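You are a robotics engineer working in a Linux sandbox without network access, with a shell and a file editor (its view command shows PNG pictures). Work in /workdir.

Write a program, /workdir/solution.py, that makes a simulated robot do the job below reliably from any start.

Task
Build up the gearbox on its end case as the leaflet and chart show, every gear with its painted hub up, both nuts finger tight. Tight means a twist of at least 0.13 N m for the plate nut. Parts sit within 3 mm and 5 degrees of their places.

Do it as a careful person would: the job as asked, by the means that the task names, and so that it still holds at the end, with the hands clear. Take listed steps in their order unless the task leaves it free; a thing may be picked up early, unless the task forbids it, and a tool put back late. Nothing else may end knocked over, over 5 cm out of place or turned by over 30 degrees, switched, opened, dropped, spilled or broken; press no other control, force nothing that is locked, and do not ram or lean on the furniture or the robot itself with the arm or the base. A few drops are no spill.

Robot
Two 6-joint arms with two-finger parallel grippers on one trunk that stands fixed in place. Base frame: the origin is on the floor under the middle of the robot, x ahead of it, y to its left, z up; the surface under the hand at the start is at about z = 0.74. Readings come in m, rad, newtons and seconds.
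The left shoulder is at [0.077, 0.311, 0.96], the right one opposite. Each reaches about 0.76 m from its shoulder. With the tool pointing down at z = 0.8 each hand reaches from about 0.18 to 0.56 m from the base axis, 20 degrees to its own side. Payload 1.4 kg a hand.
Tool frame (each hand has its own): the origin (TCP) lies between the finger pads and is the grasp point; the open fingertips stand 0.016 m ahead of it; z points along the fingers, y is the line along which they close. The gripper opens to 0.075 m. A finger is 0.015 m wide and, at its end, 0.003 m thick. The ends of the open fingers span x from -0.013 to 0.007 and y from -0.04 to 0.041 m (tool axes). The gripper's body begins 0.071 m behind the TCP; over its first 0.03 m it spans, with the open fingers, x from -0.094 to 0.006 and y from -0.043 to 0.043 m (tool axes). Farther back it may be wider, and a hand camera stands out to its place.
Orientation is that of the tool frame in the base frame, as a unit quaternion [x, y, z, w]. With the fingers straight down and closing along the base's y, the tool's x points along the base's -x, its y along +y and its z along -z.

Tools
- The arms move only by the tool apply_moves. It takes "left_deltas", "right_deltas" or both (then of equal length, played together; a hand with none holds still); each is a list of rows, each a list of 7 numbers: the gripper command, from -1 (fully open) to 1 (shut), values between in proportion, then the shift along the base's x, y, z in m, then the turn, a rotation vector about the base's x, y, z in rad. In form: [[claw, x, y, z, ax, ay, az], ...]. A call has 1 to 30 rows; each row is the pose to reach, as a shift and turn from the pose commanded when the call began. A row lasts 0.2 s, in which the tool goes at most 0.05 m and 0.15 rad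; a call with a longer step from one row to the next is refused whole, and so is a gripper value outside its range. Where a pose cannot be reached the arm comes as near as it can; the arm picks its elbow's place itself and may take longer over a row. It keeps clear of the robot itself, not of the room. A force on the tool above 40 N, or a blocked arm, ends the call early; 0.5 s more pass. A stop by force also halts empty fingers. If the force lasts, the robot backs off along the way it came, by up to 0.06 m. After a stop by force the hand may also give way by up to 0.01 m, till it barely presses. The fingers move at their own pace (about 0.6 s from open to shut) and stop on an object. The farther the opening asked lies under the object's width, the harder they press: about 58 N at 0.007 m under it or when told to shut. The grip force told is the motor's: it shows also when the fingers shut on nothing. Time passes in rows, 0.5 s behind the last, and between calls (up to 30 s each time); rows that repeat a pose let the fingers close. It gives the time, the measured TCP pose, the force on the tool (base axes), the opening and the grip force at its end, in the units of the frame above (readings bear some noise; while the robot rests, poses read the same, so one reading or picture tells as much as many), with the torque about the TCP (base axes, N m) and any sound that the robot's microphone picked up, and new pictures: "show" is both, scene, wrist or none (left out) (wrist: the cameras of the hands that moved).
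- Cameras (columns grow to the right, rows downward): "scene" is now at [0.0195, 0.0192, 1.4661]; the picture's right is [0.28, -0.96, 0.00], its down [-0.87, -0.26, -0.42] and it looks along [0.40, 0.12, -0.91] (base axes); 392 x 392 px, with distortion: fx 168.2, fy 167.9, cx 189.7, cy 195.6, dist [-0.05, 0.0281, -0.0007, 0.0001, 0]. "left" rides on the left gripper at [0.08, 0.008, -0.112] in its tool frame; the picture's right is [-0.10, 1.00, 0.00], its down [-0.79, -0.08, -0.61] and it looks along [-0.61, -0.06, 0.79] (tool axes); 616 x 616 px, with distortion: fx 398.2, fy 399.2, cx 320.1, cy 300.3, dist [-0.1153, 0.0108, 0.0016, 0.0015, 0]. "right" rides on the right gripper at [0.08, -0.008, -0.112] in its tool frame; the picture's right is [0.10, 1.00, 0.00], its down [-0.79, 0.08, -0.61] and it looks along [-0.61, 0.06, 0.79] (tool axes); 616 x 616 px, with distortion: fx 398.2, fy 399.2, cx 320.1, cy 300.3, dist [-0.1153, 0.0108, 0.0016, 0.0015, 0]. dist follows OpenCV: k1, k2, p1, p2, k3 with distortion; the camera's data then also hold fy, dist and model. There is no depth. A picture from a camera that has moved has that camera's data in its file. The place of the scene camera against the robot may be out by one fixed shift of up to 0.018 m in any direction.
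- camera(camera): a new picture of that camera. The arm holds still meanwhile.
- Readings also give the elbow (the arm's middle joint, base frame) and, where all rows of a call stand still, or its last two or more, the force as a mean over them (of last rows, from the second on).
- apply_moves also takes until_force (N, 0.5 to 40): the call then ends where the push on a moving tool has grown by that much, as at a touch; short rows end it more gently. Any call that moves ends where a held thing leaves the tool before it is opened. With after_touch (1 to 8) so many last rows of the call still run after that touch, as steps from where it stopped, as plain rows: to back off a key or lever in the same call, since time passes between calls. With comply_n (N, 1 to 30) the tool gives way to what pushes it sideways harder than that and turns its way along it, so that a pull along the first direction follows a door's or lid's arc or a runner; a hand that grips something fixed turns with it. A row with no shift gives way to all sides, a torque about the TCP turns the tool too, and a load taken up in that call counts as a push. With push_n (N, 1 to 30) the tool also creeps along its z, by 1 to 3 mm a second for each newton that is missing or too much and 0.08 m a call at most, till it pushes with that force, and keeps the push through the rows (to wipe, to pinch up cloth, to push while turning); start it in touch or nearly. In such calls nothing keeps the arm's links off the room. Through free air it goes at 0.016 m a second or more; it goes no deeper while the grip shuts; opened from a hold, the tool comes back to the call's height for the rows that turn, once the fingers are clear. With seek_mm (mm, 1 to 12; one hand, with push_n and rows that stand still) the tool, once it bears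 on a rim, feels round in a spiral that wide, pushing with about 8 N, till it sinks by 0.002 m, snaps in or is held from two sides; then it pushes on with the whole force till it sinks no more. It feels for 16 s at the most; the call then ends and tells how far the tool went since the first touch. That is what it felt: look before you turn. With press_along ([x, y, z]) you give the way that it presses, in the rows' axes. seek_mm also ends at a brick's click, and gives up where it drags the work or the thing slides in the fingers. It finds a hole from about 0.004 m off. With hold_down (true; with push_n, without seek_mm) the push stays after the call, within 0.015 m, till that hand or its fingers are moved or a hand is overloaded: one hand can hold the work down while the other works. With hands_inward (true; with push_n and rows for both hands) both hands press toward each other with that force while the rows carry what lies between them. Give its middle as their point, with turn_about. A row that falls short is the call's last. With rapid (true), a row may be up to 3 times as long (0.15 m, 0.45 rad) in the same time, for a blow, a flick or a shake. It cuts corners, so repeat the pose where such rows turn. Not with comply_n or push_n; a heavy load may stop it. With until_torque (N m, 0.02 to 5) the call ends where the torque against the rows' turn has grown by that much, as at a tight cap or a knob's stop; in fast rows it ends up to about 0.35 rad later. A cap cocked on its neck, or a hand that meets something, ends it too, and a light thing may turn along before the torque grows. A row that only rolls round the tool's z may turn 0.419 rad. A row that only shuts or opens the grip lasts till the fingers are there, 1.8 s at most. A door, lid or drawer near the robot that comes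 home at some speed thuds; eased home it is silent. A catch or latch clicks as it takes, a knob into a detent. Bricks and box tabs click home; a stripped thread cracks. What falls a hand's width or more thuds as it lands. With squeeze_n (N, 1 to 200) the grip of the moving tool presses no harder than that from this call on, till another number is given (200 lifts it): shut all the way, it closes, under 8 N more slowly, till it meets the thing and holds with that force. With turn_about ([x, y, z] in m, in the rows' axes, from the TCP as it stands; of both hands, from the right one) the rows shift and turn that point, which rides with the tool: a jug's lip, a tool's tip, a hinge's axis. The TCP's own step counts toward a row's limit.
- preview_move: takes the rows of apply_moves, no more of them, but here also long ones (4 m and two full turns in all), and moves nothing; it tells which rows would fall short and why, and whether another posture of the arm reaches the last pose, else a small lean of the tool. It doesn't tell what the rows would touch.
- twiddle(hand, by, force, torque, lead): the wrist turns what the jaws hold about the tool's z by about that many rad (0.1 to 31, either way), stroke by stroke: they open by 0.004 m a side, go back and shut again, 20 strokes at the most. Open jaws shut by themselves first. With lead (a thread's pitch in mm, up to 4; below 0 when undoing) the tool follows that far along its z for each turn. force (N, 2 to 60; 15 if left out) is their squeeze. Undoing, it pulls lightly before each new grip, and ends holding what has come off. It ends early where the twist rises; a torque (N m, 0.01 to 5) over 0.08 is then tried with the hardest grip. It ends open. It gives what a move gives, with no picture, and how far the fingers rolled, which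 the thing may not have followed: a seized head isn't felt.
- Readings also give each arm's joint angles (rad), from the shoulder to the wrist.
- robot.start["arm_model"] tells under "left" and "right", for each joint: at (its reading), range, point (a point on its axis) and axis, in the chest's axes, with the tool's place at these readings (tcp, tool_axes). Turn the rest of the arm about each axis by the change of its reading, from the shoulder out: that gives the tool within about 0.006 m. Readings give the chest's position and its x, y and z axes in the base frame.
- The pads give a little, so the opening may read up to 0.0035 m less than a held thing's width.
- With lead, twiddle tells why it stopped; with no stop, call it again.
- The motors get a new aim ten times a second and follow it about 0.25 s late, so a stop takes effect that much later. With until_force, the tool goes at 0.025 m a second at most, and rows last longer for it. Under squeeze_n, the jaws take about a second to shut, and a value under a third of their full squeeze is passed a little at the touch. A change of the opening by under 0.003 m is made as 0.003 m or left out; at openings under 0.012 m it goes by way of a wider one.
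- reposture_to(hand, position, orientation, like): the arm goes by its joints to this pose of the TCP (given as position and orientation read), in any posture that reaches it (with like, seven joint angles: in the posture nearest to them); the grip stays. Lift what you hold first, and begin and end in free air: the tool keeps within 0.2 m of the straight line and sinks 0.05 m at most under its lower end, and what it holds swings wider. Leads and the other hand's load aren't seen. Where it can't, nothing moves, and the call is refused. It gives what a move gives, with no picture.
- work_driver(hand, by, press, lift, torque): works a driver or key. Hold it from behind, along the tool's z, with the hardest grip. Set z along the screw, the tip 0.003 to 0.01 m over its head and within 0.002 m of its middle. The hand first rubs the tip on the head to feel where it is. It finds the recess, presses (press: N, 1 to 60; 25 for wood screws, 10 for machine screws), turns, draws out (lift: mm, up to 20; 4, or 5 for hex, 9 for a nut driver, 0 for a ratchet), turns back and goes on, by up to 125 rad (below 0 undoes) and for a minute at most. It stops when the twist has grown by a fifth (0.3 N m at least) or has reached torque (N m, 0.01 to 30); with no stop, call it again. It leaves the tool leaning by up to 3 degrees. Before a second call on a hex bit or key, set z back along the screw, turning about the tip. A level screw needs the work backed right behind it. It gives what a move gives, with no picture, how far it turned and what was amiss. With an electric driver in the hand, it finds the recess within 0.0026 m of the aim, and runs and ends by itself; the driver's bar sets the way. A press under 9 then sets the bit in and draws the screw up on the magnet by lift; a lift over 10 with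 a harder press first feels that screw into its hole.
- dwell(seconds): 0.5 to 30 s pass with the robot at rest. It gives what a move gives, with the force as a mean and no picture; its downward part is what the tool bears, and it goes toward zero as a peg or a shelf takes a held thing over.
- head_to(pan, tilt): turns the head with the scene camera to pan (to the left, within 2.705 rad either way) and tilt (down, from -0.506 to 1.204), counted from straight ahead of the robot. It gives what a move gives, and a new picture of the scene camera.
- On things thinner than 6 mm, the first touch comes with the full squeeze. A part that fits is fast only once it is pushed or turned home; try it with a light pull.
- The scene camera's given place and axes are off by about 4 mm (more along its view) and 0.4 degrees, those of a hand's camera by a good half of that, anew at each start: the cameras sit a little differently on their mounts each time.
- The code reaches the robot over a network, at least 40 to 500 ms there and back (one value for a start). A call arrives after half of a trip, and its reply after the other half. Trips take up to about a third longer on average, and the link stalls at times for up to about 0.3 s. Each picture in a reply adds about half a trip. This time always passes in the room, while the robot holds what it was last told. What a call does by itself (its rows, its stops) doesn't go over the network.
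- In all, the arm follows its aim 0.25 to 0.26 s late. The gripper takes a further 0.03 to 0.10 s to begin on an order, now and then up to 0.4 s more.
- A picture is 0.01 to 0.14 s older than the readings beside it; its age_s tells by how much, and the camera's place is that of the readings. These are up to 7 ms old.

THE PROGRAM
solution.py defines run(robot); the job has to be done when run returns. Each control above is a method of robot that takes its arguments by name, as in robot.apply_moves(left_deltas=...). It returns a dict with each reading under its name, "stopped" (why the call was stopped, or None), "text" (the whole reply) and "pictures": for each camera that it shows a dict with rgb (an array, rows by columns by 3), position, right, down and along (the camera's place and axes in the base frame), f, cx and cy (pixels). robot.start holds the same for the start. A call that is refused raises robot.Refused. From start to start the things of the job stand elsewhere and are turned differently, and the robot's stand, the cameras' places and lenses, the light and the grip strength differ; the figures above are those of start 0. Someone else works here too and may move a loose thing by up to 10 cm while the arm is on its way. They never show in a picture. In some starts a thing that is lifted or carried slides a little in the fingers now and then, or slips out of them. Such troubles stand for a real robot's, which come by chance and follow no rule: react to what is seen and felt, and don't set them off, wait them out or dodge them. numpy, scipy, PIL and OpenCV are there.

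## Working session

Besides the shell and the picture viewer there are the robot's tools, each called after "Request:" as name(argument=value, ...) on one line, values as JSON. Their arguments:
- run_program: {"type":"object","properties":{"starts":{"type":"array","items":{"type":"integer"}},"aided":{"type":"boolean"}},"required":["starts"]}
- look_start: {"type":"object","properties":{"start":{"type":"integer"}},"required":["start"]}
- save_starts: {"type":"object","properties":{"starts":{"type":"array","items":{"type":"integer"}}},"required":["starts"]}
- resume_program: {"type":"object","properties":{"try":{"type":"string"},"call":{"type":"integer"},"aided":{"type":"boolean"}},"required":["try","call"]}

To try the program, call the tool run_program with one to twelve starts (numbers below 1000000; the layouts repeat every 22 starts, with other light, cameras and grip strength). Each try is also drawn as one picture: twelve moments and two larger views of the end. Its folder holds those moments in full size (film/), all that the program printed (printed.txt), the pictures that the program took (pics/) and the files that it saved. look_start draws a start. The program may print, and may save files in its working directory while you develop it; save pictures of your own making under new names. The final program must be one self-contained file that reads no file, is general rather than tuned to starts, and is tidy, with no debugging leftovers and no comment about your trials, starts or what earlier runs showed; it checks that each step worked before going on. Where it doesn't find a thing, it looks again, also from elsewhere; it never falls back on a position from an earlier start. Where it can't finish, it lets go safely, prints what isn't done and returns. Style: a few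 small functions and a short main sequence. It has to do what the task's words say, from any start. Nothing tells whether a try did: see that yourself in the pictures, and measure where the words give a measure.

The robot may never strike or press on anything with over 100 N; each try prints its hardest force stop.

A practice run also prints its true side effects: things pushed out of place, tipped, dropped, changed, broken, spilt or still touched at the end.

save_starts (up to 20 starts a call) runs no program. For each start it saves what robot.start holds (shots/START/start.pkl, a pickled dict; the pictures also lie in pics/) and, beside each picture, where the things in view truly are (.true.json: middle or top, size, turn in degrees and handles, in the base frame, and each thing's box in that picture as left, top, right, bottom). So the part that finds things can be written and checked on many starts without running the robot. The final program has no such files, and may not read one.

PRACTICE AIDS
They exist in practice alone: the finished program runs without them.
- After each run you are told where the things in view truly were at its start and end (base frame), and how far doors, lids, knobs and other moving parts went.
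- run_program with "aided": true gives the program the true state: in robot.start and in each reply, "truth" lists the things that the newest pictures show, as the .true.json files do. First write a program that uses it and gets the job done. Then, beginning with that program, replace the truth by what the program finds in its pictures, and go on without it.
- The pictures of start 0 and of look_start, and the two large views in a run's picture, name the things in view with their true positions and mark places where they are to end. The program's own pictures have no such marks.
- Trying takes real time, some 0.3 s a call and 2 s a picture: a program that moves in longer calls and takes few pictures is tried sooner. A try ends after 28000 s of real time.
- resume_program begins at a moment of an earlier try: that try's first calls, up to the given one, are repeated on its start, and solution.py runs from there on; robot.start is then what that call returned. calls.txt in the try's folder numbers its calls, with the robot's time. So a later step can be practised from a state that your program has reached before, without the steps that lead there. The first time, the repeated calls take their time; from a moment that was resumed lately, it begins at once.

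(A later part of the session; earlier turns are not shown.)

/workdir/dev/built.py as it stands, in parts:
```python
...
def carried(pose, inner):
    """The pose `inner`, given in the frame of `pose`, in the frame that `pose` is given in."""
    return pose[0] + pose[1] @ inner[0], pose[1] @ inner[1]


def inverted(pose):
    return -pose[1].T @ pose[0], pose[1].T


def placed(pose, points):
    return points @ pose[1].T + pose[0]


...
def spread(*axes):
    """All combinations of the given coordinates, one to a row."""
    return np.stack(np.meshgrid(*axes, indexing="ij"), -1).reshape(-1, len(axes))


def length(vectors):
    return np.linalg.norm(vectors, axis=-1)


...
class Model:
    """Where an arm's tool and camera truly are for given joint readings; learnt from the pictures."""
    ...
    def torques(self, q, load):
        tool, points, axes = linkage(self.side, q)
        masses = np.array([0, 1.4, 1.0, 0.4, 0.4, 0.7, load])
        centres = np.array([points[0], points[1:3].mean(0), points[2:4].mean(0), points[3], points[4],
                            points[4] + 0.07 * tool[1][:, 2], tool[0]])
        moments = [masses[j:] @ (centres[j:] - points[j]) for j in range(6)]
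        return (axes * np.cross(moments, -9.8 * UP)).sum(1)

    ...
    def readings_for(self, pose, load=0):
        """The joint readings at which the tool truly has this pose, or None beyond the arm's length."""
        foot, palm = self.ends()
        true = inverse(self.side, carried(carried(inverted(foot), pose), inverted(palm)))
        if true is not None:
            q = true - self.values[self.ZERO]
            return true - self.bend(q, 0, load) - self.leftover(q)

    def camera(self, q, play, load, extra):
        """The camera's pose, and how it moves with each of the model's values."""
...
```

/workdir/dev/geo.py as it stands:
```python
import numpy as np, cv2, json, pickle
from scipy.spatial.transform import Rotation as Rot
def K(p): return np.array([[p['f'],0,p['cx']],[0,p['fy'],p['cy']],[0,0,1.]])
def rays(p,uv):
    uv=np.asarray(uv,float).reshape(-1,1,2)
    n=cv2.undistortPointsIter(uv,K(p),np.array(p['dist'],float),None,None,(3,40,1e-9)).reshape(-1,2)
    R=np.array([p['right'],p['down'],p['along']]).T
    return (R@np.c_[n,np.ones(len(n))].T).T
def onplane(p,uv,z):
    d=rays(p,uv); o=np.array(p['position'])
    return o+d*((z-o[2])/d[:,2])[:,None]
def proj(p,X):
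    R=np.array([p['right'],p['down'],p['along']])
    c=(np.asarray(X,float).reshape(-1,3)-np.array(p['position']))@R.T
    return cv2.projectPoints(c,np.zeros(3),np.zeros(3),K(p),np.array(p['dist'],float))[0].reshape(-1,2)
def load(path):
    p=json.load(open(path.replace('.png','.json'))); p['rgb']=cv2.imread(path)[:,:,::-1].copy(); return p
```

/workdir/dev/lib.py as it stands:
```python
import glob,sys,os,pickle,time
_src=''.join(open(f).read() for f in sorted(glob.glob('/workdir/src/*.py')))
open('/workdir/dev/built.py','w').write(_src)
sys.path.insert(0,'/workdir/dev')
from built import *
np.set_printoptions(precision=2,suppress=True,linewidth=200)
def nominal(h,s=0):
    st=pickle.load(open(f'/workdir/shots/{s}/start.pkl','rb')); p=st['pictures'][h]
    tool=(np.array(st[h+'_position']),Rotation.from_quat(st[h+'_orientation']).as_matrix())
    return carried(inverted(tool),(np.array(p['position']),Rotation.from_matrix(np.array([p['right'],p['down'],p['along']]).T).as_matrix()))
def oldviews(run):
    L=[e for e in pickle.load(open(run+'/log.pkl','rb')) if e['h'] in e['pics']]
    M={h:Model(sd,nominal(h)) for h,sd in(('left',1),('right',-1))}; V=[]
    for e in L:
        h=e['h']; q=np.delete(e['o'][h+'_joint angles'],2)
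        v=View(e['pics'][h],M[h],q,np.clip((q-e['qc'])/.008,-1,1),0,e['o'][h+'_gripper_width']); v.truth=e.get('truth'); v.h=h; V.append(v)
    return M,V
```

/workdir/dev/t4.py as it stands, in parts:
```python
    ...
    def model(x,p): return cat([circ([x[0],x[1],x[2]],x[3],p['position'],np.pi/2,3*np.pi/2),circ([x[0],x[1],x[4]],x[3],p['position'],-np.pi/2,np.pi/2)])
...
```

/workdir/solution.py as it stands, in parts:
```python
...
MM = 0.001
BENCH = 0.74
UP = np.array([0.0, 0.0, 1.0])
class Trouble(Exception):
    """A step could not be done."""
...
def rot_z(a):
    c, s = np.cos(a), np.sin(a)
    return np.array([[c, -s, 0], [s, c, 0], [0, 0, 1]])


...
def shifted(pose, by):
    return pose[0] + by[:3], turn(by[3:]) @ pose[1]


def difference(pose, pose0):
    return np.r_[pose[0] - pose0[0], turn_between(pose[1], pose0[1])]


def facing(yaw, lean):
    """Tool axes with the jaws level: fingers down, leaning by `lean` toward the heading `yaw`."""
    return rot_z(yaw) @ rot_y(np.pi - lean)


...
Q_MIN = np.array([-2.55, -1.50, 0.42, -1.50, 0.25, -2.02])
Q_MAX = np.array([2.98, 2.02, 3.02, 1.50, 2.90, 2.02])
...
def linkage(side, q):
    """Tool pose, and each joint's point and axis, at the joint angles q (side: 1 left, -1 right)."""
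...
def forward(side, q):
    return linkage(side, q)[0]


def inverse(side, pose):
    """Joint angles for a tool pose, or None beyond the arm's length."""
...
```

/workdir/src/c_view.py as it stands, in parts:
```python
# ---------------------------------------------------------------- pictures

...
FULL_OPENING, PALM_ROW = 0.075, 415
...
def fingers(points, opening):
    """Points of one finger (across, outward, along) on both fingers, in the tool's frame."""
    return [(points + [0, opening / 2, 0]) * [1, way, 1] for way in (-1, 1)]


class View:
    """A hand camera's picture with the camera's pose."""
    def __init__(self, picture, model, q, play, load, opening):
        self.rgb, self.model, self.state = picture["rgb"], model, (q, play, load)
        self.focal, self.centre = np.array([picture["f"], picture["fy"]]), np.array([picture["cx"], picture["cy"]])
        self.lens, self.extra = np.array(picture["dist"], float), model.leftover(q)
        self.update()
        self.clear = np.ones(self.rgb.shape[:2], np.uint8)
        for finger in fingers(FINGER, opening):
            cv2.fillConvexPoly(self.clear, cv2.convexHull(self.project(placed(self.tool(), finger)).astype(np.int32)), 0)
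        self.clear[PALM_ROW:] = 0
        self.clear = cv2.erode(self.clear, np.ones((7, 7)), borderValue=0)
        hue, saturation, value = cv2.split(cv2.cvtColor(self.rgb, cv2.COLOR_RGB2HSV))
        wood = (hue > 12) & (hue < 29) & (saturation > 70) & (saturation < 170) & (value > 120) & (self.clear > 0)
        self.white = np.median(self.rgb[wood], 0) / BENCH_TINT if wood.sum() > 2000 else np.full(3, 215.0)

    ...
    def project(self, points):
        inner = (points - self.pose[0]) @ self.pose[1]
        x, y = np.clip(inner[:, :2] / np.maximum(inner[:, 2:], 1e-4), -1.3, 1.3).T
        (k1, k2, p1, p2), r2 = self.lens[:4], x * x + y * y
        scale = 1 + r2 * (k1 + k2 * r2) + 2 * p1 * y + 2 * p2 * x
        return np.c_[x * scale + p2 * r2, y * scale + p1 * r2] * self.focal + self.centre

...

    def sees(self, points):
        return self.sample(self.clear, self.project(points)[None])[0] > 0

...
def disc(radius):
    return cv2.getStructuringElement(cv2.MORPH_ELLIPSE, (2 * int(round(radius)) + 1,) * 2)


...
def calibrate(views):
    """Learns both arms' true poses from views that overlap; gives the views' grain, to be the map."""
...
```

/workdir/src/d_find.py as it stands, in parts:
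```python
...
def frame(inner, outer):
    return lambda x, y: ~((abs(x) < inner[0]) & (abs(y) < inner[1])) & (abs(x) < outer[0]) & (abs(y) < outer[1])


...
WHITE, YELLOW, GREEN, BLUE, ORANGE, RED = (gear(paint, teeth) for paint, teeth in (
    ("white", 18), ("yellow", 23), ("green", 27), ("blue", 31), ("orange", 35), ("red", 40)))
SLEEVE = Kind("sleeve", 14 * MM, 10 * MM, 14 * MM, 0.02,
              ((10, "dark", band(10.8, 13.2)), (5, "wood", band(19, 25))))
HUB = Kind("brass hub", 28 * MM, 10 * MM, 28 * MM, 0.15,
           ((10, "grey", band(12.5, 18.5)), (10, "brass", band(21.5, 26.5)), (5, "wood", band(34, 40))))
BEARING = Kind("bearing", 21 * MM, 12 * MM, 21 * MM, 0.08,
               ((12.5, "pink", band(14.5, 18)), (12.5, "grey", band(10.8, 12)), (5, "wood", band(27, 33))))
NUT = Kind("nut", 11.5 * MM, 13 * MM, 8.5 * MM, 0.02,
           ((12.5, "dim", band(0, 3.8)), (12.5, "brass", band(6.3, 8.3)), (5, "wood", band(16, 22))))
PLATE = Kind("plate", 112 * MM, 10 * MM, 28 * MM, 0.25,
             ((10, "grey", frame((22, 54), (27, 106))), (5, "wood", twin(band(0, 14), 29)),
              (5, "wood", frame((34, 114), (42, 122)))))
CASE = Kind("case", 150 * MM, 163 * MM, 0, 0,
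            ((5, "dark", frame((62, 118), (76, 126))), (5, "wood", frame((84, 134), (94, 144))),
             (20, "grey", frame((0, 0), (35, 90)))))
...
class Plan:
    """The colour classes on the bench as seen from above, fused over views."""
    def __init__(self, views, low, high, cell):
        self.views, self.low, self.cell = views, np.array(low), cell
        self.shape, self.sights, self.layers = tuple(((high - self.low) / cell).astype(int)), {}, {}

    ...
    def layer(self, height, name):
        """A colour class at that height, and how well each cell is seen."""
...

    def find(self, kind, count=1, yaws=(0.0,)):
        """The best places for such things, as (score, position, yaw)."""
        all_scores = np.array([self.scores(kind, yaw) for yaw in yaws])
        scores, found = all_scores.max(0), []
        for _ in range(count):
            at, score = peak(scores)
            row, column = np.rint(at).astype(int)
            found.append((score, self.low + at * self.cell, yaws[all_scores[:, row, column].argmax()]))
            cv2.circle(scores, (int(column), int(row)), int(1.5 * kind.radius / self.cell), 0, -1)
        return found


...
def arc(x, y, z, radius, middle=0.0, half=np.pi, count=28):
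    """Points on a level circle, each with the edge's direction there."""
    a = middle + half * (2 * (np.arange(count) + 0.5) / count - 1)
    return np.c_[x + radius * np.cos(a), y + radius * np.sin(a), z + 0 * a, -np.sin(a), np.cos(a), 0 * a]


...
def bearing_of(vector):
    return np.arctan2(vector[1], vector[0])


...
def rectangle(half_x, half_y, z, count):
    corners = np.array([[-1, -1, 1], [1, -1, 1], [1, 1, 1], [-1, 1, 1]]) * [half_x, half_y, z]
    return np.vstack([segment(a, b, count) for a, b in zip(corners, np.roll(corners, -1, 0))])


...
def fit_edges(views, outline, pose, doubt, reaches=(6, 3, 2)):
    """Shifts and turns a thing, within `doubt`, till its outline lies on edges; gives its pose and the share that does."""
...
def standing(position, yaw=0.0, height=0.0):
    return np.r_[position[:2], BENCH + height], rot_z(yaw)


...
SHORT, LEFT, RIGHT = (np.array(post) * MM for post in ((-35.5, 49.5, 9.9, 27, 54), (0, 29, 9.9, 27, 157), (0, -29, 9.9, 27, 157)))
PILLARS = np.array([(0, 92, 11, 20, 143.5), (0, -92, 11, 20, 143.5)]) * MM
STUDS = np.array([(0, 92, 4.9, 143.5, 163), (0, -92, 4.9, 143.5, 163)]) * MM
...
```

View /workdir/pics/m.png

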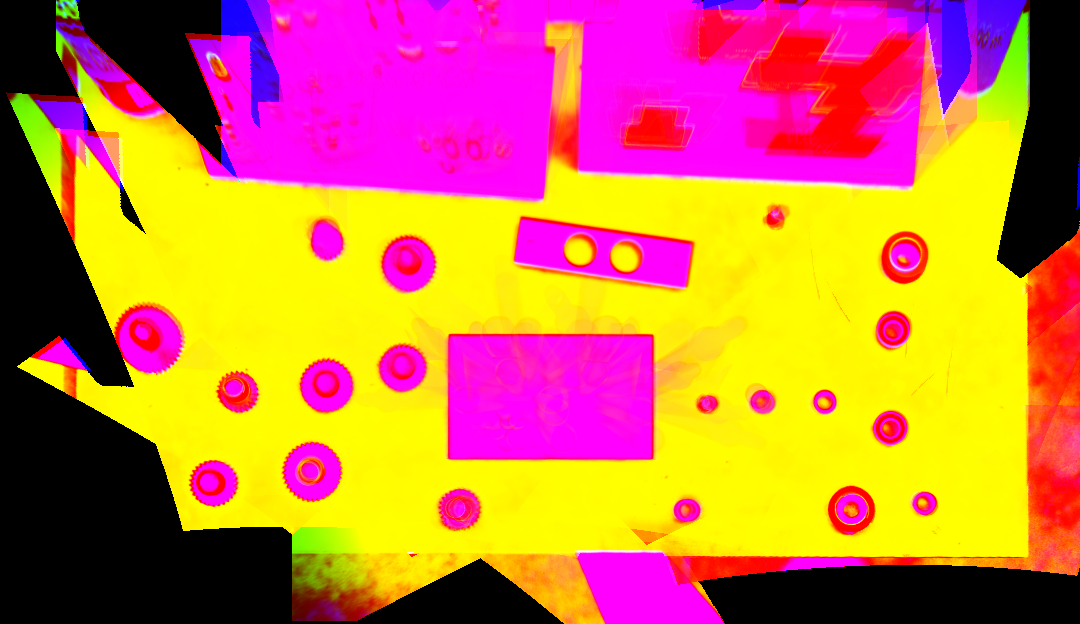

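```bash
cd /workdir && cat > src/e_arm.py <<'E'
# ---------------------------------------------------------------- moving an arm

STIFFNESS = np.array([80, 80, 80, 10, 10, 10.0])
SETTLING = np.array([0, 3, 5, 0, 0, 0]) * 1e-3


def within_limits(q):
    return q is not None and (q > Q_MIN).all() and (q < Q_MAX).all()


class Arm:
    """One arm: it keeps track of its commanded angles and moves to true poses."""

    def __init__(self, robot, hand):
        self.robot, self.hand, self.side = robot, hand, 1 if hand == "left" else -1
        start, picture = robot.start, robot.start["pictures"][hand]
        tool = np.array(start[hand + "_position"]), Rotation.from_quat(start[hand + "_orientation"]).as_matrix()
        axes = Rotation.from_matrix(np.array([picture[k] for k in ("right", "down", "along")]).T).as_matrix()
        self.model = Model(self.side, carried(inverted(tool), (np.array(picture["position"]), axes)))
        self.gap, self.held, self.view = FULL_OPENING, None, None
        self.read(start)
        self.aim = self.q

    def read(self, reply):
        self.q, self.opening = np.delete(reply[self.hand + "_joint angles"], 2), reply[self.hand + "_gripper_width"]
        self.reply = reply

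    def load(self):
        return self.held.kind.mass if self.held else 0.0

    def state(self):
        return self.q, np.clip((self.q - self.aim) / 0.008, -1, 1), self.load()

    def tool(self):
        return self.model.tool(*self.state())

    def droop(self, q):
        return SETTLING + (self.model.torques(q, self.load()) - self.model.torques(q, 0)) / STIFFNESS

    def friction(self, q):
        """How far each joint's command must lead before it moves, signed so that the tool's shares cancel."""
        weight = abs(self.model.torques(q, self.load()))
        return np.array([8, 12 + 1.2 * weight[1], -14 - 1.3 * weight[2], 16, -14, 15]) * 1e-3

    def aim_for(self, pose):
        q = self.model.readings_for(pose, self.load())
        if not within_limits(q):
            raise Trouble(f"the {self.hand} arm cannot reach {pose[0].round(3)}")
        return q - self.droop(q)

    def play(self, aims, look=False, **options):
        """Commands these angles, a row each; False if the robot stopped or fell short."""
        for first in range(0, len(aims), 30):
            batch, origin = aims[first:first + 30], forward(self.side, self.aim)
            rows = [[1 - 2 * self.gap / FULL_OPENING, *difference(forward(self.side, q), origin)] for q in batch]
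            show = "wrist" if look and first + 30 >= len(aims) else "none"
            reply = self.robot.apply_moves(**{self.hand + "_deltas": np.array(rows).tolist()}, show=show, **options)
            self.read(reply)
            done = not reply["stopped"] and "out of reach" not in reply["text"]
            self.aim = batch[-1] if done else self.q - self.droop(self.q)
            if not done:
                break
        if look:
            picture = reply["pictures"][self.hand] if show == "wrist" else self.robot.camera(camera=self.hand)["pictures"][self.hand]
            self.view = View(picture, self.model, *self.state(), self.opening)
        return done

    def between(self, a, b, stride=0.04):
        """Even steps by the joints, each short enough for a row."""
        for count in range(1, 99):
            aims = np.linspace(a, b, count + 1)
            poses = [forward(self.side, q) for q in aims]
            steps = np.array([difference(*pair) for pair in zip(poses[1:], poses)])
            if length(steps[:, :3]).max() < stride and length(steps[:, 3:]).max() < 0.14:
                return list(aims[1:])

    def line(self, start, pose, count):
        """Commands that take the tool straight from one true pose to another."""
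        way = difference(pose, start)
        return [self.aim_for(shifted(start, way * (k + 1) / count)) for k in range(count)]

    def shaken(self, aims, strengths):
        """The commands with a quiver laid over them that keeps the joints from sticking."""
        quiver = self.friction(aims[-1])
        return [q + quiver * strength * (-1) ** (k // 2) for k, (q, strength) in enumerate(zip(aims, strengths))]

    def settle(self, pose, stride=8 * MM, look=False, free=True):
        """Goes straight to a near pose and lets a fading quiver take out the joints' friction."""
        start = self.tool()
        way = difference(pose, start)
        count = 2 * int(max(length(way[:3]) / stride, length(way[3:]) / 0.04) / 2 + 1)
        aims = self.line(start, pose, count)
        strengths = np.r_[[1.35] * count, np.repeat(np.linspace(1.25, 0.65, 7), 2), 0]
        if self.play(self.shaken(aims + aims[-1:] * 15, strengths), look) and free:
            self.aim = self.aim + 0.8 * (self.q - self.droop(self.q) - self.aim)
        return difference(self.tool(), pose)

    def grip(self, gap, look=False, **options):
        self.gap = gap
        self.play([self.aim] * 4, look, **options)


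E
cat > src/f_plan.py <<'E'
# ---------------------------------------------------------------- keeping clear, and choosing grips

def finger_points():
    """Points over one finger's inner and outer face."""
    points = []
    for z, back in zip(np.linspace(16, -50, 10), (-4, -12, -21, -30, -39, -52, -72, -94, -94, -94)):
        for x in np.linspace(back, 6, int((6 - back) / 10) + 2):
            points += [(x, 0, z), (x, 3 + (16 - z) * 0.3 * np.interp(x, (back, 0), (0.3 if z > -35 else 1, 1)), z)]
    return np.array(points) * MM


FINGER_SKIN = finger_points()
# Balls that fill the gripper's body, its camera and the wrist: x, y, z, radius.
BODY = np.r_[np.c_[spread(np.linspace(-88, 0, 9), np.linspace(-39, 39, 7), [-68, -86]), np.full(126, 7)],
             [(-44, 0, z, 36) for z in (-115, -140, -166)],
             [(x, y, z, 14) for x, z in ((25, -120), (50, -120), (84, -116), (84, -124)) for y in (-10, 10)]] * MM


def balls(side, pose, q, gap):
    """The hand and forearm as balls in the base frame."""
    skin = np.vstack(fingers(FINGER_SKIN, gap))
    elbow, wrist, palm = linkage(side, q)[1][2:5]
    limb = np.r_[np.linspace(elbow, wrist, 6), [(wrist + palm) / 2]]
    return np.r_[placed(pose, np.r_[skin, BODY[:, :3]]), limb], np.r_[np.zeros(len(skin)), BODY[:, 3], [0.042] * 7]


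def clearance(centres, radii, obstacles):
    """The least room between balls and upright cylinders (x, y, radius, top) or the bench."""
    near = obstacles[length(obstacles[:, :2] - centres[0, :2]) < 0.4]
    beside, above = cdist(centres[:, :2], near[:, :2]) - near[:, 2], centres[:, 2:] - BENCH - near[:, 3]
    room = np.hypot(np.maximum(beside, 0), np.maximum(above, 0)) + np.minimum(np.maximum(beside, above), 0)
    bulk = radii > 0
    return min((room.min(1, initial=1.0) - radii).min(), (centres[bulk, 2] - BENCH - radii[bulk]).min(initial=1.0))


@dataclass
class Held:
    """A part in the fingers, with its pose in the tool's frame."""
    kind: Kind
    inner: tuple


def grip_pose(kind, place, yaw, lean):
    """The tool's pose for taking a part by its neck, the fingertips just over what lies below."""
    R, floor = facing(yaw, lean), kind.height - (9.5 * MM if kind is NUT else min(kind.height, 10 * MM))
    corner = place + UP * (floor + 1.5 * MM) - rot_z(yaw)[:, 0] * 4.5 * MM * (1 - lean)
    return corner - R @ [5.5 * MM, 0, 16 * MM], R


def raised(pose, by):
    return pose[0] + UP * by, pose[1]


def strain(arm, poses, gaps, obstacles, room=4 * MM):
    """How awkward these poses are for the arm; infinite if one is out of reach or would touch."""
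    total = 0.0
    for pose, gap in zip(poses, gaps):
        q = arm.model.readings_for(pose)
        if q is None:
            return np.inf
        margin = np.minimum(q - Q_MIN, Q_MAX - q).min()
        free = clearance(*balls(arm.side, pose, q, gap), obstacles) if margin > 0.05 else 0
        if free < room:
            return np.inf
        total = max(total, 0.05 / margin + 0.004 / min(free, 0.02) + (q[4] - np.pi / 2) ** 2 + 0.1 * q[5] ** 2)
    return total


E
python - <<'E'
s=open('/workdir/src/d_find.py').read()
s=s.replace('''    def find(self, kind, count=1, yaws=(0.0,)):
        """The best places for such things, as (score, position, yaw)."""
        all_scores = np.array([self.scores(kind, yaw) for yaw in yaws])
        scores, found = all_scores.max(0), []
''','''    def cells(self, points):
        """Column and row of these places."""
        return np.rint((np.asarray(points)[..., :2] - self.low) / self.cell).astype(np.int32)[..., ::-1]

    def places(self, mask):
        return self.low + np.argwhere(mask) * self.cell

    def bare(self):
        """Where the bench top is seen to be bare."""
        wood, seen = self.layer(5, "wood")
        return (wood * seen > 0.8).astype(np.uint8)

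    def bench(self):
        """The outline of the largest stretch of bench top, as corners."""
        _, labels, stats, _ = cv2.connectedComponentsWithStats(cv2.morphologyEx(self.bare(), cv2.MORPH_OPEN, disc(0.01 / self.cell)))
        return cv2.convexHull(self.places(labels == 1 + stats[1:, -1].argmax()).astype(np.float32))[:, 0]

    def within(self, outline, taken):
        """Keeps later finds inside an outline and off the discs (x, y, radius) that are taken."""
        self.open = cv2.fillConvexPoly(np.zeros(self.shape, np.float32), self.cells(outline), 1)
        for x, y, radius in taken:
            cv2.circle(self.open, self.cells((x, y)).tolist(), int(radius / self.cell), 0, -1)
        return self

    def find(self, kind, count=1, yaws=(0.0,)):
        """The best places for such things, as (score, position, yaw)."""
        all_scores = np.array([self.scores(kind, yaw) for yaw in yaws])
        scores, found = all_scores.max(0) * self.open, []
''')
s=s.replace("self.views, self.low, self.cell = views, np.array(low), cell","self.views, self.low, self.cell, self.open = views, np.array(low), cell, 1.0")
open('/workdir/src/d_find.py','w').write(s)
s=open('/workdir/src/c_view.py').read()
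s=s.replace('''    def sees(self, points):''','''    def hide(self, points):
        """Marks what lies behind a convex thing as not seen."""
        if ((points - self.pose[0]) @ self.pose[1][:, 2] > 0.02).all():
            cv2.fillConvexPoly(self.clear, cv2.convexHull(self.project(points).astype(np.int32)), 0)

    def sees(self, points):''')
s=s.replace('''            cv2.fillConvexPoly(self.clear, cv2.convexHull(self.project(placed(self.tool(), finger)).astype(np.int32)), 0)
''','''            self.hide(placed(self.tool(), finger))
''')
open('/workdir/src/c_view.py','w').write(s)
E
cat > src/g_bench.py <<'E'
# ---------------------------------------------------------------- what lies where

STOCK = {WHITE: 1, YELLOW: 2, GREEN: 2, BLUE: 2, ORANGE: 1, RED: 1, BEARING: 2, HUB: 2, SLEEVE: 4, NUT: 2}
AREA = (0.12, -0.55), (0.9, 0.9)
# Looks over the bench: x, y, z of the tool, heading and lean in degrees. The last one is the arm's resting place.
LOOKS = {"left": [(0.42, 0.54, 1.0, 15, 20), (0.36, 0.50, 0.98, 60, 5), (0.40, 0.40, 0.98, -45, 20), (0.44, 0.30, 1.0, 0, 22),
                  (0.44, 0.12, 1.0, -25, 20), (0.36, 0.24, 0.98, -90, 8), (0.25, 0.20, 1.0, -5, 0), (0.25, 0.52, 1.0, 5, 3)],
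         "right": [(0.43, -0.34, 1.0, -5, 20), (0.34, -0.28, 0.98, -55, 5), (0.40, -0.22, 0.98, 55, 20), (0.45, -0.12, 1.0, 0, 22),
                   (0.42, 0.02, 1.0, 25, 20), (0.35, -0.08, 0.98, 100, 8), (0.25, -0.06, 1.0, 10, 0), (0.25, -0.34, 1.0, 0, 3)]}


def look_pose(x, y, z, heading, lean):
    return np.array([x, y, z]), facing(np.radians(heading), np.radians(lean))


@dataclass(eq=False)
class Part:
    """A loose part on the bench."""
    kind: Kind
    pose: tuple

    def cylinders(self):
        x, y = self.pose[0][:2]
        if self.kind is PLATE:
            spots = placed(self.pose, spread([-18 * MM, 0, 18 * MM], np.linspace(-98, 98, 15) * MM, [0]))
            return [(x, y, 12 * MM, PLATE.height) for x, y, _ in spots]
        return [(x, y, self.kind.radius, 10 * MM), (x, y, self.kind.neck, self.kind.height)]


class Bench:
    """The map of the bench, the case, the loose parts and whatever else stands in the way."""

    def __init__(self, views):
        self.grains = calibrate(views)
        plan = Plan(views, *AREA, 3 * MM)
        self.outline = plan.bench()
        score, position, yaw = plan.within(self.outline, []).find(CASE, 1, np.radians(np.arange(-14, 15, 2)))[0]
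        if score < 0.25:
            raise Trouble("the end case was not found")
        self.case = fit_edges(views, case_outline, standing(position, yaw), [0.01, 0.01, 0, 0, 0, 0.05], (8, 5, 3, 2))[0]
        self.stacks, self.parts = {"short": [], "left": [], "right": []}, []
        for view in views:
            self.hide_case(view)
        self.search(views, {PLATE: 1, **STOCK})
        self.walls = self.find_walls(plan)

    def at(self, post, height=0.0):
        """The place on a post's axis at that height over the bench."""
        return placed(self.case, np.r_[post[:2], height])

    def hide_case(self, view):
        for post in (LEFT, RIGHT, *PILLARS, *STUDS):
            view.hide(placed(self.case, np.vstack([arc(*post[:2], z, post[2] + 2 * MM)[:, :3] for z in post[3:]])))

    def taken(self, but=None):
        return [c[:3] for part in self.parts if part is not but for c in part.cylinders()] + [c[:3] for c in self.case_cylinders()]

    def search(self, views, wanted):
        """Adds the wanted parts that these views show."""
        coarse, fine = Plan(views, *AREA, 3 * MM), Plan(views, *AREA, 1.25 * MM)
        for kind, count in wanted.items():
            plan, yaws = (coarse, np.radians(np.arange(-90, 90, 3))) if kind is PLATE else (fine, (0.0,))
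            for score, position, yaw in plan.within(self.outline, self.taken()).find(kind, count, yaws):
                print(kind.name, round(float(score), 2), position.round(3))
                if score > 0.2:
                    self.parts.append(Part(kind, standing(position, yaw)))

    def find_walls(self, plan):
        """Whatever stands at the back of the bench, as a row of cylinders on the first cells that hide its top."""
        wood, seen = plan.layer(5, "wood")
        hidden = ((wood < 0.3) & (seen > 0.5)).astype(np.uint8)
        for x, y, radius in self.taken():
            cv2.circle(hidden, plan.cells((x, y)).tolist(), int((radius + 15 * MM) / plan.cell), 0, -1)
        hidden = cv2.morphologyEx(hidden, cv2.MORPH_OPEN, disc(4))
        hidden[:plan.cells(self.case[0])[1] + 30] = 0
        feet = [plan.low + plan.cell * np.array([hidden[:, k].argmax(), k]) for k in range(0, plan.shape[1], 5) if hidden[:, k].any()]
        return [(x + 0.02 + back, y, 0.02, top) for x, y in feet for back, top in ((0, 0.05), (0.008, 0.12), (0.02, 0.27))]

    def case_cylinders(self):
        rim = [(x, y, 9 * MM, 13 * MM) for x, y in rectangle(70 * MM, 120 * MM, 0, 16)[:, :2]]
        body = [(x, y, 40 * MM, 21 * MM) for x, y in spread([-0.02, 0.02], np.linspace(-0.075, 0.075, 5))]
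        posts = [(x, y, radius, top) for x, y, radius, _, top in (SHORT, LEFT, RIGHT, *PILLARS, *STUDS)]
        return [(*self.at(np.array(c))[:2], *c[2:]) for c in rim + body + posts]

    def obstacles(self, but=None):
        return np.array(self.case_cylinders() + self.walls + [c for p in self.parts if p is not but for c in p.cylinders()])


def survey(arms):
    """Each hand looks over its side of the bench, and comes to rest there."""
    views = []
    for arm in arms:
        arm.play(arm.line(arm.tool(), raised(arm.tool(), max(0, 1.0 - arm.tool()[0][2])), 4))
        arm.play(arm.between(arm.aim, arm.aim_for(look_pose(*LOOKS[arm.hand][-1]))))
    for arm in arms:
        for look in LOOKS[arm.hand]:
            aims = arm.between(arm.aim, arm.aim_for(look_pose(*look)))
            arm.play(aims + aims[-1:] * 2, look=True)
            views.append(arm.view)
    return views


E
cat > dev/hook.py <<'E'


# ======== development harness
import pickle, os, time, sys, io, traceback
np.set_printoptions(precision=1, suppress=True, linewidth=200)
class _P(pickle.Pickler):
    def persistent_id(s, o):
        if o is _R[0]: return ('robot',)
        if isinstance(o, type) and globals().get(o.__name__) is o and o.__module__ == __name__: return ('cls', o.__name__)
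        if isinstance(o, Kind): return ('kind', o.name)
class _U(pickle.Unpickler):
    def persistent_load(s, p):
        if p[0] == 'robot': return _R[0]
        if p[0] == 'cls': return globals()[p[1]]
        return next(k for k in globals().values() if isinstance(k, Kind) and k.name == p[1])
_R = [object()]
def dump(o, f):
    with open(f, 'wb') as h: _P(h).dump(o)
def undump(f): return _U(open(f, 'rb')).load()
class Spy:
    def __init__(s, robot): s.r = robot; s.start = robot.start; s.Refused = robot.Refused; s.n = 0; s.log = open('log.txt', 'a'); s.truth = None; s.t = robot.start['t']
    def __getattr__(s, name):
        def call(**k):
            o = getattr(s.r, name)(**k); s.n += 1; s.t = o.get('t', s.t)
            extra = [l for l in o['text'].split('\n') if not l.startswith(('left_', 'right_', 'chest', 'head', 't:')) and 'joints allow' not in l]
            print(s.n, o.get('t'), name, {a: (len(b) if isinstance(b, list) and 'deltas' in a else b) for a, b in k.items()}, o.get('stopped'), extra, file=s.log, flush=True)
            if o.get('stopped') or extra: print('  !', s.n, o.get('stopped'), str(extra)[:300])
            if o.get('truth'): s.truth = o['truth']
            return o
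        return call
def note(*a): print(*a); print('#', *a, file=_R[0].log, flush=True)
def keep(tag, *o): dump(o, f'k{_R[0].n:03d}_{tag}.pkl')
E
cat > dev/mk.sh <<'E'
#!/bin/bash
# mk.sh experiment.py
cd /workdir; cat src/*.py dev/hook.py "$@" > solution.py; python -c "import ast;ast.parse(open('solution.py').read())"
E
chmod +x dev/mk.sh
cat > dev/e5.py <<'E'
def run(robot):
    robot=_R[0]=Spy(robot)
    arms=[Arm(robot,h) for h in('left','right')]
    views=survey(arms); keep('views',arms,views)
    bench=Bench(views); keep('state',arms,bench)
    note('case',bench.case[0]*1e3,np.degrees(bearing_of(bench.case[1][:,0])),robot.n,robot.t)
E
dev/mk.sh dev/e5.py; sed -i "s#^_src=.*#_src=''.join(open(f).read() for f in sorted(glob.glob('/workdir/src/*.py'))+['/workdir/dev/hook.py'])#" dev/lib.py; cat > dev/t16.py <<'E'
from lib import *
for h,sd in(('left',1),('right',-1)):
    for l in LOOKS[h]:
        q=inverse(sd,look_pose(*l)); print(h,l,None if q is None else (q,np.minimum(q-Q_MIN,Q_MAX-q).min().round(2)))
for s in range(20):
    st=pickle.load(open(f'shots/{s}/start.pkl','rb'))
    for h,sd in(('left',1),('right',-1)):
        p=forward(sd,np.delete(st[h+'_joint angles'],2)); q=inverse(sd,raised(p,max(0,1-p[0][2])))
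        if s in(0,1,13,15,16,17,18,19): print(s,h,p[0]*1e3,np.degrees(np.arccos(-p[1][2,2])).round(),np.minimum(q-Q_MIN,Q_MAX-q).min().round(2))
E
python dev/t16.py
```

```text
left (0.42, 0.54, 1.0, 15, 20) (array([-0.6 ,  0.5 ,  1.11,  1.2 ,  1.46, -0.32]), np.float64(0.3))
left (0.36, 0.5, 0.98, 60, 5) (array([-0.62,  0.43,  1.29,  1.34,  1.61,  0.42]), np.float64(0.16))
left (0.4, 0.4, 0.98, -45, 20) (array([-0.33,  0.24,  1.54,  1.2 ,  1.26, -1.09]), np.float64(0.3))
left (0.44, 0.3, 1.0, 0, 22) (array([-0.  ,  0.23,  1.5 ,  1.03,  1.57, -0.  ]), np.float64(0.47))
left (0.44, 0.12, 1.0, -25, 20) (array([0.44, 0.43, 1.21, 1.15, 1.57, 0.01]), np.float64(0.35))
left (0.36, 0.24, 0.98, -90, 8) (array([ 0.26,  0.14,  1.66,  1.31,  1.44, -1.31]), np.float64(0.19))
left (0.25, 0.2, 1.0, -5, 0) (array([ 0.42, -0.06,  1.8 ,  1.4 ,  1.57,  0.33]), np.float64(0.1))
left (0.25, 0.52, 1.0, 5, 3) (array([-0.78,  0.16,  1.56,  1.38,  1.54, -0.69]), np.float64(0.12))
right (0.43, -0.34, 1.0, -5, 20) (array([-0.11,  0.23,  1.49,  1.08,  1.56, -0.02]), np.float64(0.42))
right (0.34, -0.28, 0.98, -55, 5) (array([-0.01,  0.08,  1.73,  1.28,  1.64,  0.94]), np.float64(0.22))
right (0.4, -0.22, 0.98, 55, 20) (array([ 0.2 ,  0.18,  1.62,  1.08,  1.33, -0.73]), np.float64(0.42))
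right (0.45, -0.12, 1.0, 0, 22) (array([0.45, 0.46, 1.18, 1.15, 1.74, 0.43]), np.float64(0.35))
right (0.42, 0.02, 1.0, 25, 20) (array([0.74, 0.8 , 0.61, 1.39, 1.67, 0.28]), np.float64(0.11))
right (0.35, -0.08, 0.98, 100, 8) (array([ 0.7 ,  0.38,  1.36,  1.34,  1.45, -1.04]), np.float64(0.16))
right (0.25, -0.06, 1.0, 10, 0) (array([0.82, 0.27, 1.44, 1.43, 1.57, 0.64]), np.float64(0.07))
right (0.25, -0.34, 1.0, 0, 3) (array([-0.18, -0.18,  1.9 ,  1.37,  1.56, -0.18]), np.float64(0.13))
0 left [ 259.67  454.85 1029.23] 1.0 -0.01
0 right [ 249.84 -109.88 1030.23] 0.0 -0.02
1 left [ 305.33  300.84 1026.73] 1.0 -0.0
1 right [ 273.6  -189.81 1029.72] 1.0 -0.01
13 left [ 286.56  171.82 1029.55] 0.0 -0.02
13 right [ 396.77 -304.49  883.82] 1.0 0.01
15 left [ 231.69  496.08 1026.62] 1.0 -0.0
15 right [ 396.56 -301.25  883.86] 1.0 0.01
16 left [ 244.07  479.17 1028.99] 1.0 -0.0
16 right [ 397.35 -300.45  883.91] 1.0 0.01
17 left [ 279.28  182.47 1029.29] 1.0 -0.01
17 right [ 397.11 -300.44  883.96] 1.0 0.01
18 left [ 293.    158.21 1028.79] 1.0 -0.02
18 right [ 255.26  -99.27 1028.82] 0.0 -0.02
19 left [ 244.72  117.39 1030.18] 1.0 -0.02
19 right [ 247.16 -117.98 1029.36] 0.0 -0.01
```

```bash
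cd /workdir && ls -la . src dev runs | head -120 && cat src/a_base.py
```

```text
.:
total 84
drwxr-xr-x  8 agent agent  4096 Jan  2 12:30 .
drwxr-xr-x 22 root  root   4096 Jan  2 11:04 ..
drwxr-xr-x  2 agent agent  4096 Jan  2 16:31 dev
drwxr-xr-x  2 agent agent  4096 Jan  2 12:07 pics
drwxr-xr-x 12 agent agent  4096 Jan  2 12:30 runs
drwxr-xr-x 22 agent agent  4096 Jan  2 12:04 shots
-rw-r--r--  1 agent agent 49297 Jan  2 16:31 solution.py
drwxr-xr-x  2 agent agent  4096 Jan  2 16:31 src
drwxr-xr-x  3 agent agent  4096 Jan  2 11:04 start0

dev:
total 928
drwxr-xr-x 2 agent agent   4096 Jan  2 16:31 .
drwxr-xr-x 8 agent agent   4096 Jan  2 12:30 ..
-rw-r--r-- 1 agent agent   2596 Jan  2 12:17 ba.py
-rw-r--r-- 1 agent agent  49013 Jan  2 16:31 built.py
-rw-r--r-- 1 agent agent   1654 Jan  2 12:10 e2.py
-rw-r--r-- 1 agent agent   1410 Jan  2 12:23 e3.py
-rw-r--r-- 1 agent agent   2340 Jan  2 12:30 e4.py
-rw-r--r-- 1 agent agent    284 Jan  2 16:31 e5.py
-rw-r--r-- 1 agent agent   3128 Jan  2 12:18 edge.py
-rw-r--r-- 1 agent agent   2126 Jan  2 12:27 fitm.py
-rw-r--r-- 1 agent agent    891 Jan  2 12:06 geo.py
-rw-r--r-- 1 agent agent   1953 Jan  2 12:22 harness.py
-rw-r--r-- 1 agent agent   1720 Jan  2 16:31 hook.py
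-rw-r--r-- 1 agent agent   1800 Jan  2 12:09 kin.py
-rw-r--r-- 1 agent agent    737 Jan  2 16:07 lay.py
-rw-r--r-- 1 agent agent   1035 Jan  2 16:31 lib.py
-rw-r--r-- 1 agent agent 759141 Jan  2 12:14 masks.pkl
-rwxr-xr-x 1 agent agent    153 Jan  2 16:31 mk.sh
-rw-r--r-- 1 agent agent    560 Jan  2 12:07 mont.py
-rw-r--r-- 1 agent agent   3044 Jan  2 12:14 sfm.py
-rw-r--r-- 1 agent agent   1029 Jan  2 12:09 t1.py
-rw-r--r-- 1 agent agent    877 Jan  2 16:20 t10.py
-rw-r--r-- 1 agent agent    722 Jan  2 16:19 t11.py
-rw-r--r-- 1 agent agent    837 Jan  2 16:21 t12.py
-rw-r--r-- 1 agent agent    689 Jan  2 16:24 t13.py
-rw-r--r-- 1 agent agent    875 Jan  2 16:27 t14.py
-rw-r--r-- 1 agent agent   2038 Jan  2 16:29 t15.py
-rw-r--r-- 1 agent agent    557 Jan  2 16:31 t16.py
-rw-r--r-- 1 agent agent    895 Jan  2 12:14 t2.py
-rw-r--r-- 1 agent agent    993 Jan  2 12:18 t3.py
-rw-r--r-- 1 agent agent   1074 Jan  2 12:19 t4.py
-rw-r--r-- 1 agent agent   1604 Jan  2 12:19 t5.py
-rw-r--r-- 1 agent agent   2369 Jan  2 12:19 t6.py
-rw-r--r-- 1 agent agent   1791 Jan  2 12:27 t7.py
-rw-r--r-- 1 agent agent    845 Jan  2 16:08 t8.py
-rw-r--r-- 1 agent agent   1490 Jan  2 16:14 t9.py

runs:
total 48
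drwxr-xr-x 12 agent agent 4096 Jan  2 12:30 .
drwxr-xr-x  8 agent agent 4096 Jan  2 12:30 ..
drwxr-xr-x  3 agent agent 4096 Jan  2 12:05 002_start1
drwxr-xr-x  4 agent agent 4096 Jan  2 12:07 003_start0
drwxr-xr-x  4 agent agent 4096 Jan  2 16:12 004_start0
drwxr-xr-x  4 agent agent 4096 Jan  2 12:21 005_start0
drwxr-xr-x  4 agent agent 4096 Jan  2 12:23 006_start0
drwxr-xr-x  4 agent agent 4096 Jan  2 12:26 007_start0
drwxr-xr-x  4 agent agent 4096 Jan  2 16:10 008_start1
drwxr-xr-x  4 agent agent 4096 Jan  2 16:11 008_start13
drwxr-xr-x  4 agent agent 4096 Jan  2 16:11 008_start19
drwxr-xr-x  4 agent agent 4096 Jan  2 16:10 008_start8

src:
total 68
drwxr-xr-x 2 agent agent  4096 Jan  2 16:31 .
drwxr-xr-x 8 agent agent  4096 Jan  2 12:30 ..
-rw-r--r-- 1 agent agent  4034 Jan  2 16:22 a_base.py
-rw-r--r-- 1 agent agent  3371 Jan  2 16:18 b_model.py
-rw-r--r-- 1 agent agent 12936 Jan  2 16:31 c_view.py
-rw-r--r-- 1 agent agent 13704 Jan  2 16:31 d_find.py
-rw-r--r-- 1 agent agent  4913 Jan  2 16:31 e_arm.py
-rw-r--r-- 1 agent agent  3037 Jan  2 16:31 f_plan.py
-rw-r--r-- 1 agent agent  5298 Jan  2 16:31 g_bench.py
"""Builds the gearbox on its end case, level by level, with two soft arms and their hand cameras."""
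from dataclasses import dataclass
from itertools import combinations

import cv2
import numpy as np
from scipy.linalg import block_diag
from scipy.spatial.distance import cdist
from scipy.spatial.transform import Rotation

MM = 0.001
BENCH = 0.74
UP = np.array([0.0, 0.0, 1.0])


class Trouble(Exception):
    """A step could not be done."""


# ---------------------------------------------------------------- geometry

def rot_x(a):
    c, s = np.cos(a), np.sin(a)
    return np.array([[1, 0, 0], [0, c, -s], [0, s, c]])


def rot_y(a):
    c, s = np.cos(a), np.sin(a)
    return np.array([[c, 0, s], [0, 1, 0], [-s, 0, c]])


def rot_z(a):
    c, s = np.cos(a), np.sin(a)
    return np.array([[c, -s, 0], [s, c, 0], [0, 0, 1]])


def turn(vector):
    return cv2.Rodrigues(np.array(vector, float))[0]


def turn_between(R, R0):
    return Rotation.from_matrix(R @ R0.T).as_rotvec()


def shifted(pose, by):
    return pose[0] + by[:3], turn(by[3:]) @ pose[1]


def difference(pose, pose0):
    return np.r_[pose[0] - pose0[0], turn_between(pose[1], pose0[1])]


def carried(pose, inner):
    """The pose `inner`, given in the frame of `pose`, in the frame that `pose` is given in."""
    return pose[0] + pose[1] @ inner[0], pose[1] @ inner[1]


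def inverted(pose):
    return -pose[1].T @ pose[0], pose[1].T


def placed(pose, points):
    return points @ pose[1].T + pose[0]


def facing(yaw, lean):
    """Tool axes with the jaws level: fingers down, leaning by `lean` toward the heading `yaw`."""
    return rot_z(yaw) @ rot_y(np.pi - lean)


def spread(*axes):
    """All combinations of the given coordinates, one to a row."""
    return np.stack(np.meshgrid(*axes, indexing="ij"), -1).reshape(-1, len(axes))


def length(vectors):
    return np.linalg.norm(vectors, axis=-1)


def jacobian(f, x, step=1e-5):
    y = f(x)
    return y, np.column_stack([(f(x + d) - y) / step for d in np.eye(len(x)) * step])


# ---------------------------------------------------------------- the arm's linkage

Q_MIN = np.array([-2.55, -1.50, 0.42, -1.50, 0.25, -2.02])
Q_MAX = np.array([2.98, 2.02, 3.02, 1.50, 2.90, 2.02])
SHOULDER = np.array([0.06, 0.30, 0.96])
REACH_OUT, UPPER_ARM, FOREARM, WRIST = 0.02, 0.264, np.array([-0.06, 0, 0.245]), 0.074
HAND = np.array([0.044, 0, 0.1663])


def linkage(side, q):
    """Tool pose, and each joint's point and axis, at the joint angles q (side: 1 left, -1 right)."""
    R = rot_z(-side * q[0])
    points, axes = [SHOULDER * [1, side, 1]], [-side * UP]
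    points.append(points[0] + R[:, 0] * REACH_OUT)
    for angle, link in zip(q[1:4], (UP * UPPER_ARM, FOREARM, UP * WRIST)):
        axes.append(R[:, 1])
        R = R @ rot_y(angle)
        points.append(points[-1] + R @ link)
    axes.append(-side * R[:, 0])
    R = R @ rot_x(-side * (q[4] - np.pi / 2)) @ rot_z(-side * q[5])
    return (points[-1] + R @ HAND, R), np.array(points + points[-1:]), np.array(axes + [-side * R[:, 2]])


def forward(side, q):
    return linkage(side, q)[0]


def inverse(side, pose):
    """Joint angles for a tool pose, or None beyond the arm's length."""
    w = pose[0] - pose[1] @ HAND - SHOULDER * [1, side, 1]
    swing = np.arctan2(w[1], w[0])
    M = rot_z(-swing) @ pose[1]
    dip, bend = np.arctan2(M[0, 2], M[2, 2]) % (2 * np.pi), np.arcsin(np.clip(-M[1, 2], -1, 1))
    N = (rot_y(dip) @ rot_x(bend)).T @ M
    r, h = np.hypot(w[0], w[1]) - REACH_OUT - WRIST * np.sin(dip), w[2] - WRIST * np.cos(dip)
    fore = np.linalg.norm(FOREARM)
    cosine = (r * r + h * h - UPPER_ARM ** 2 - fore ** 2) / (2 * UPPER_ARM * fore)
    if abs(cosine) > 1:
        return None
    fold = np.arccos(cosine)
    lift = np.arctan2(r, h) - np.arctan2(fore * np.sin(fold), UPPER_ARM + fore * cosine)
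    elbow = fold - np.arctan2(FOREARM[0], FOREARM[2])
    return np.array([-side * swing, lift, elbow, dip - lift - elbow, np.pi / 2 - side * bend,
                     -side * np.arctan2(N[1, 0], N[0, 0])])
```

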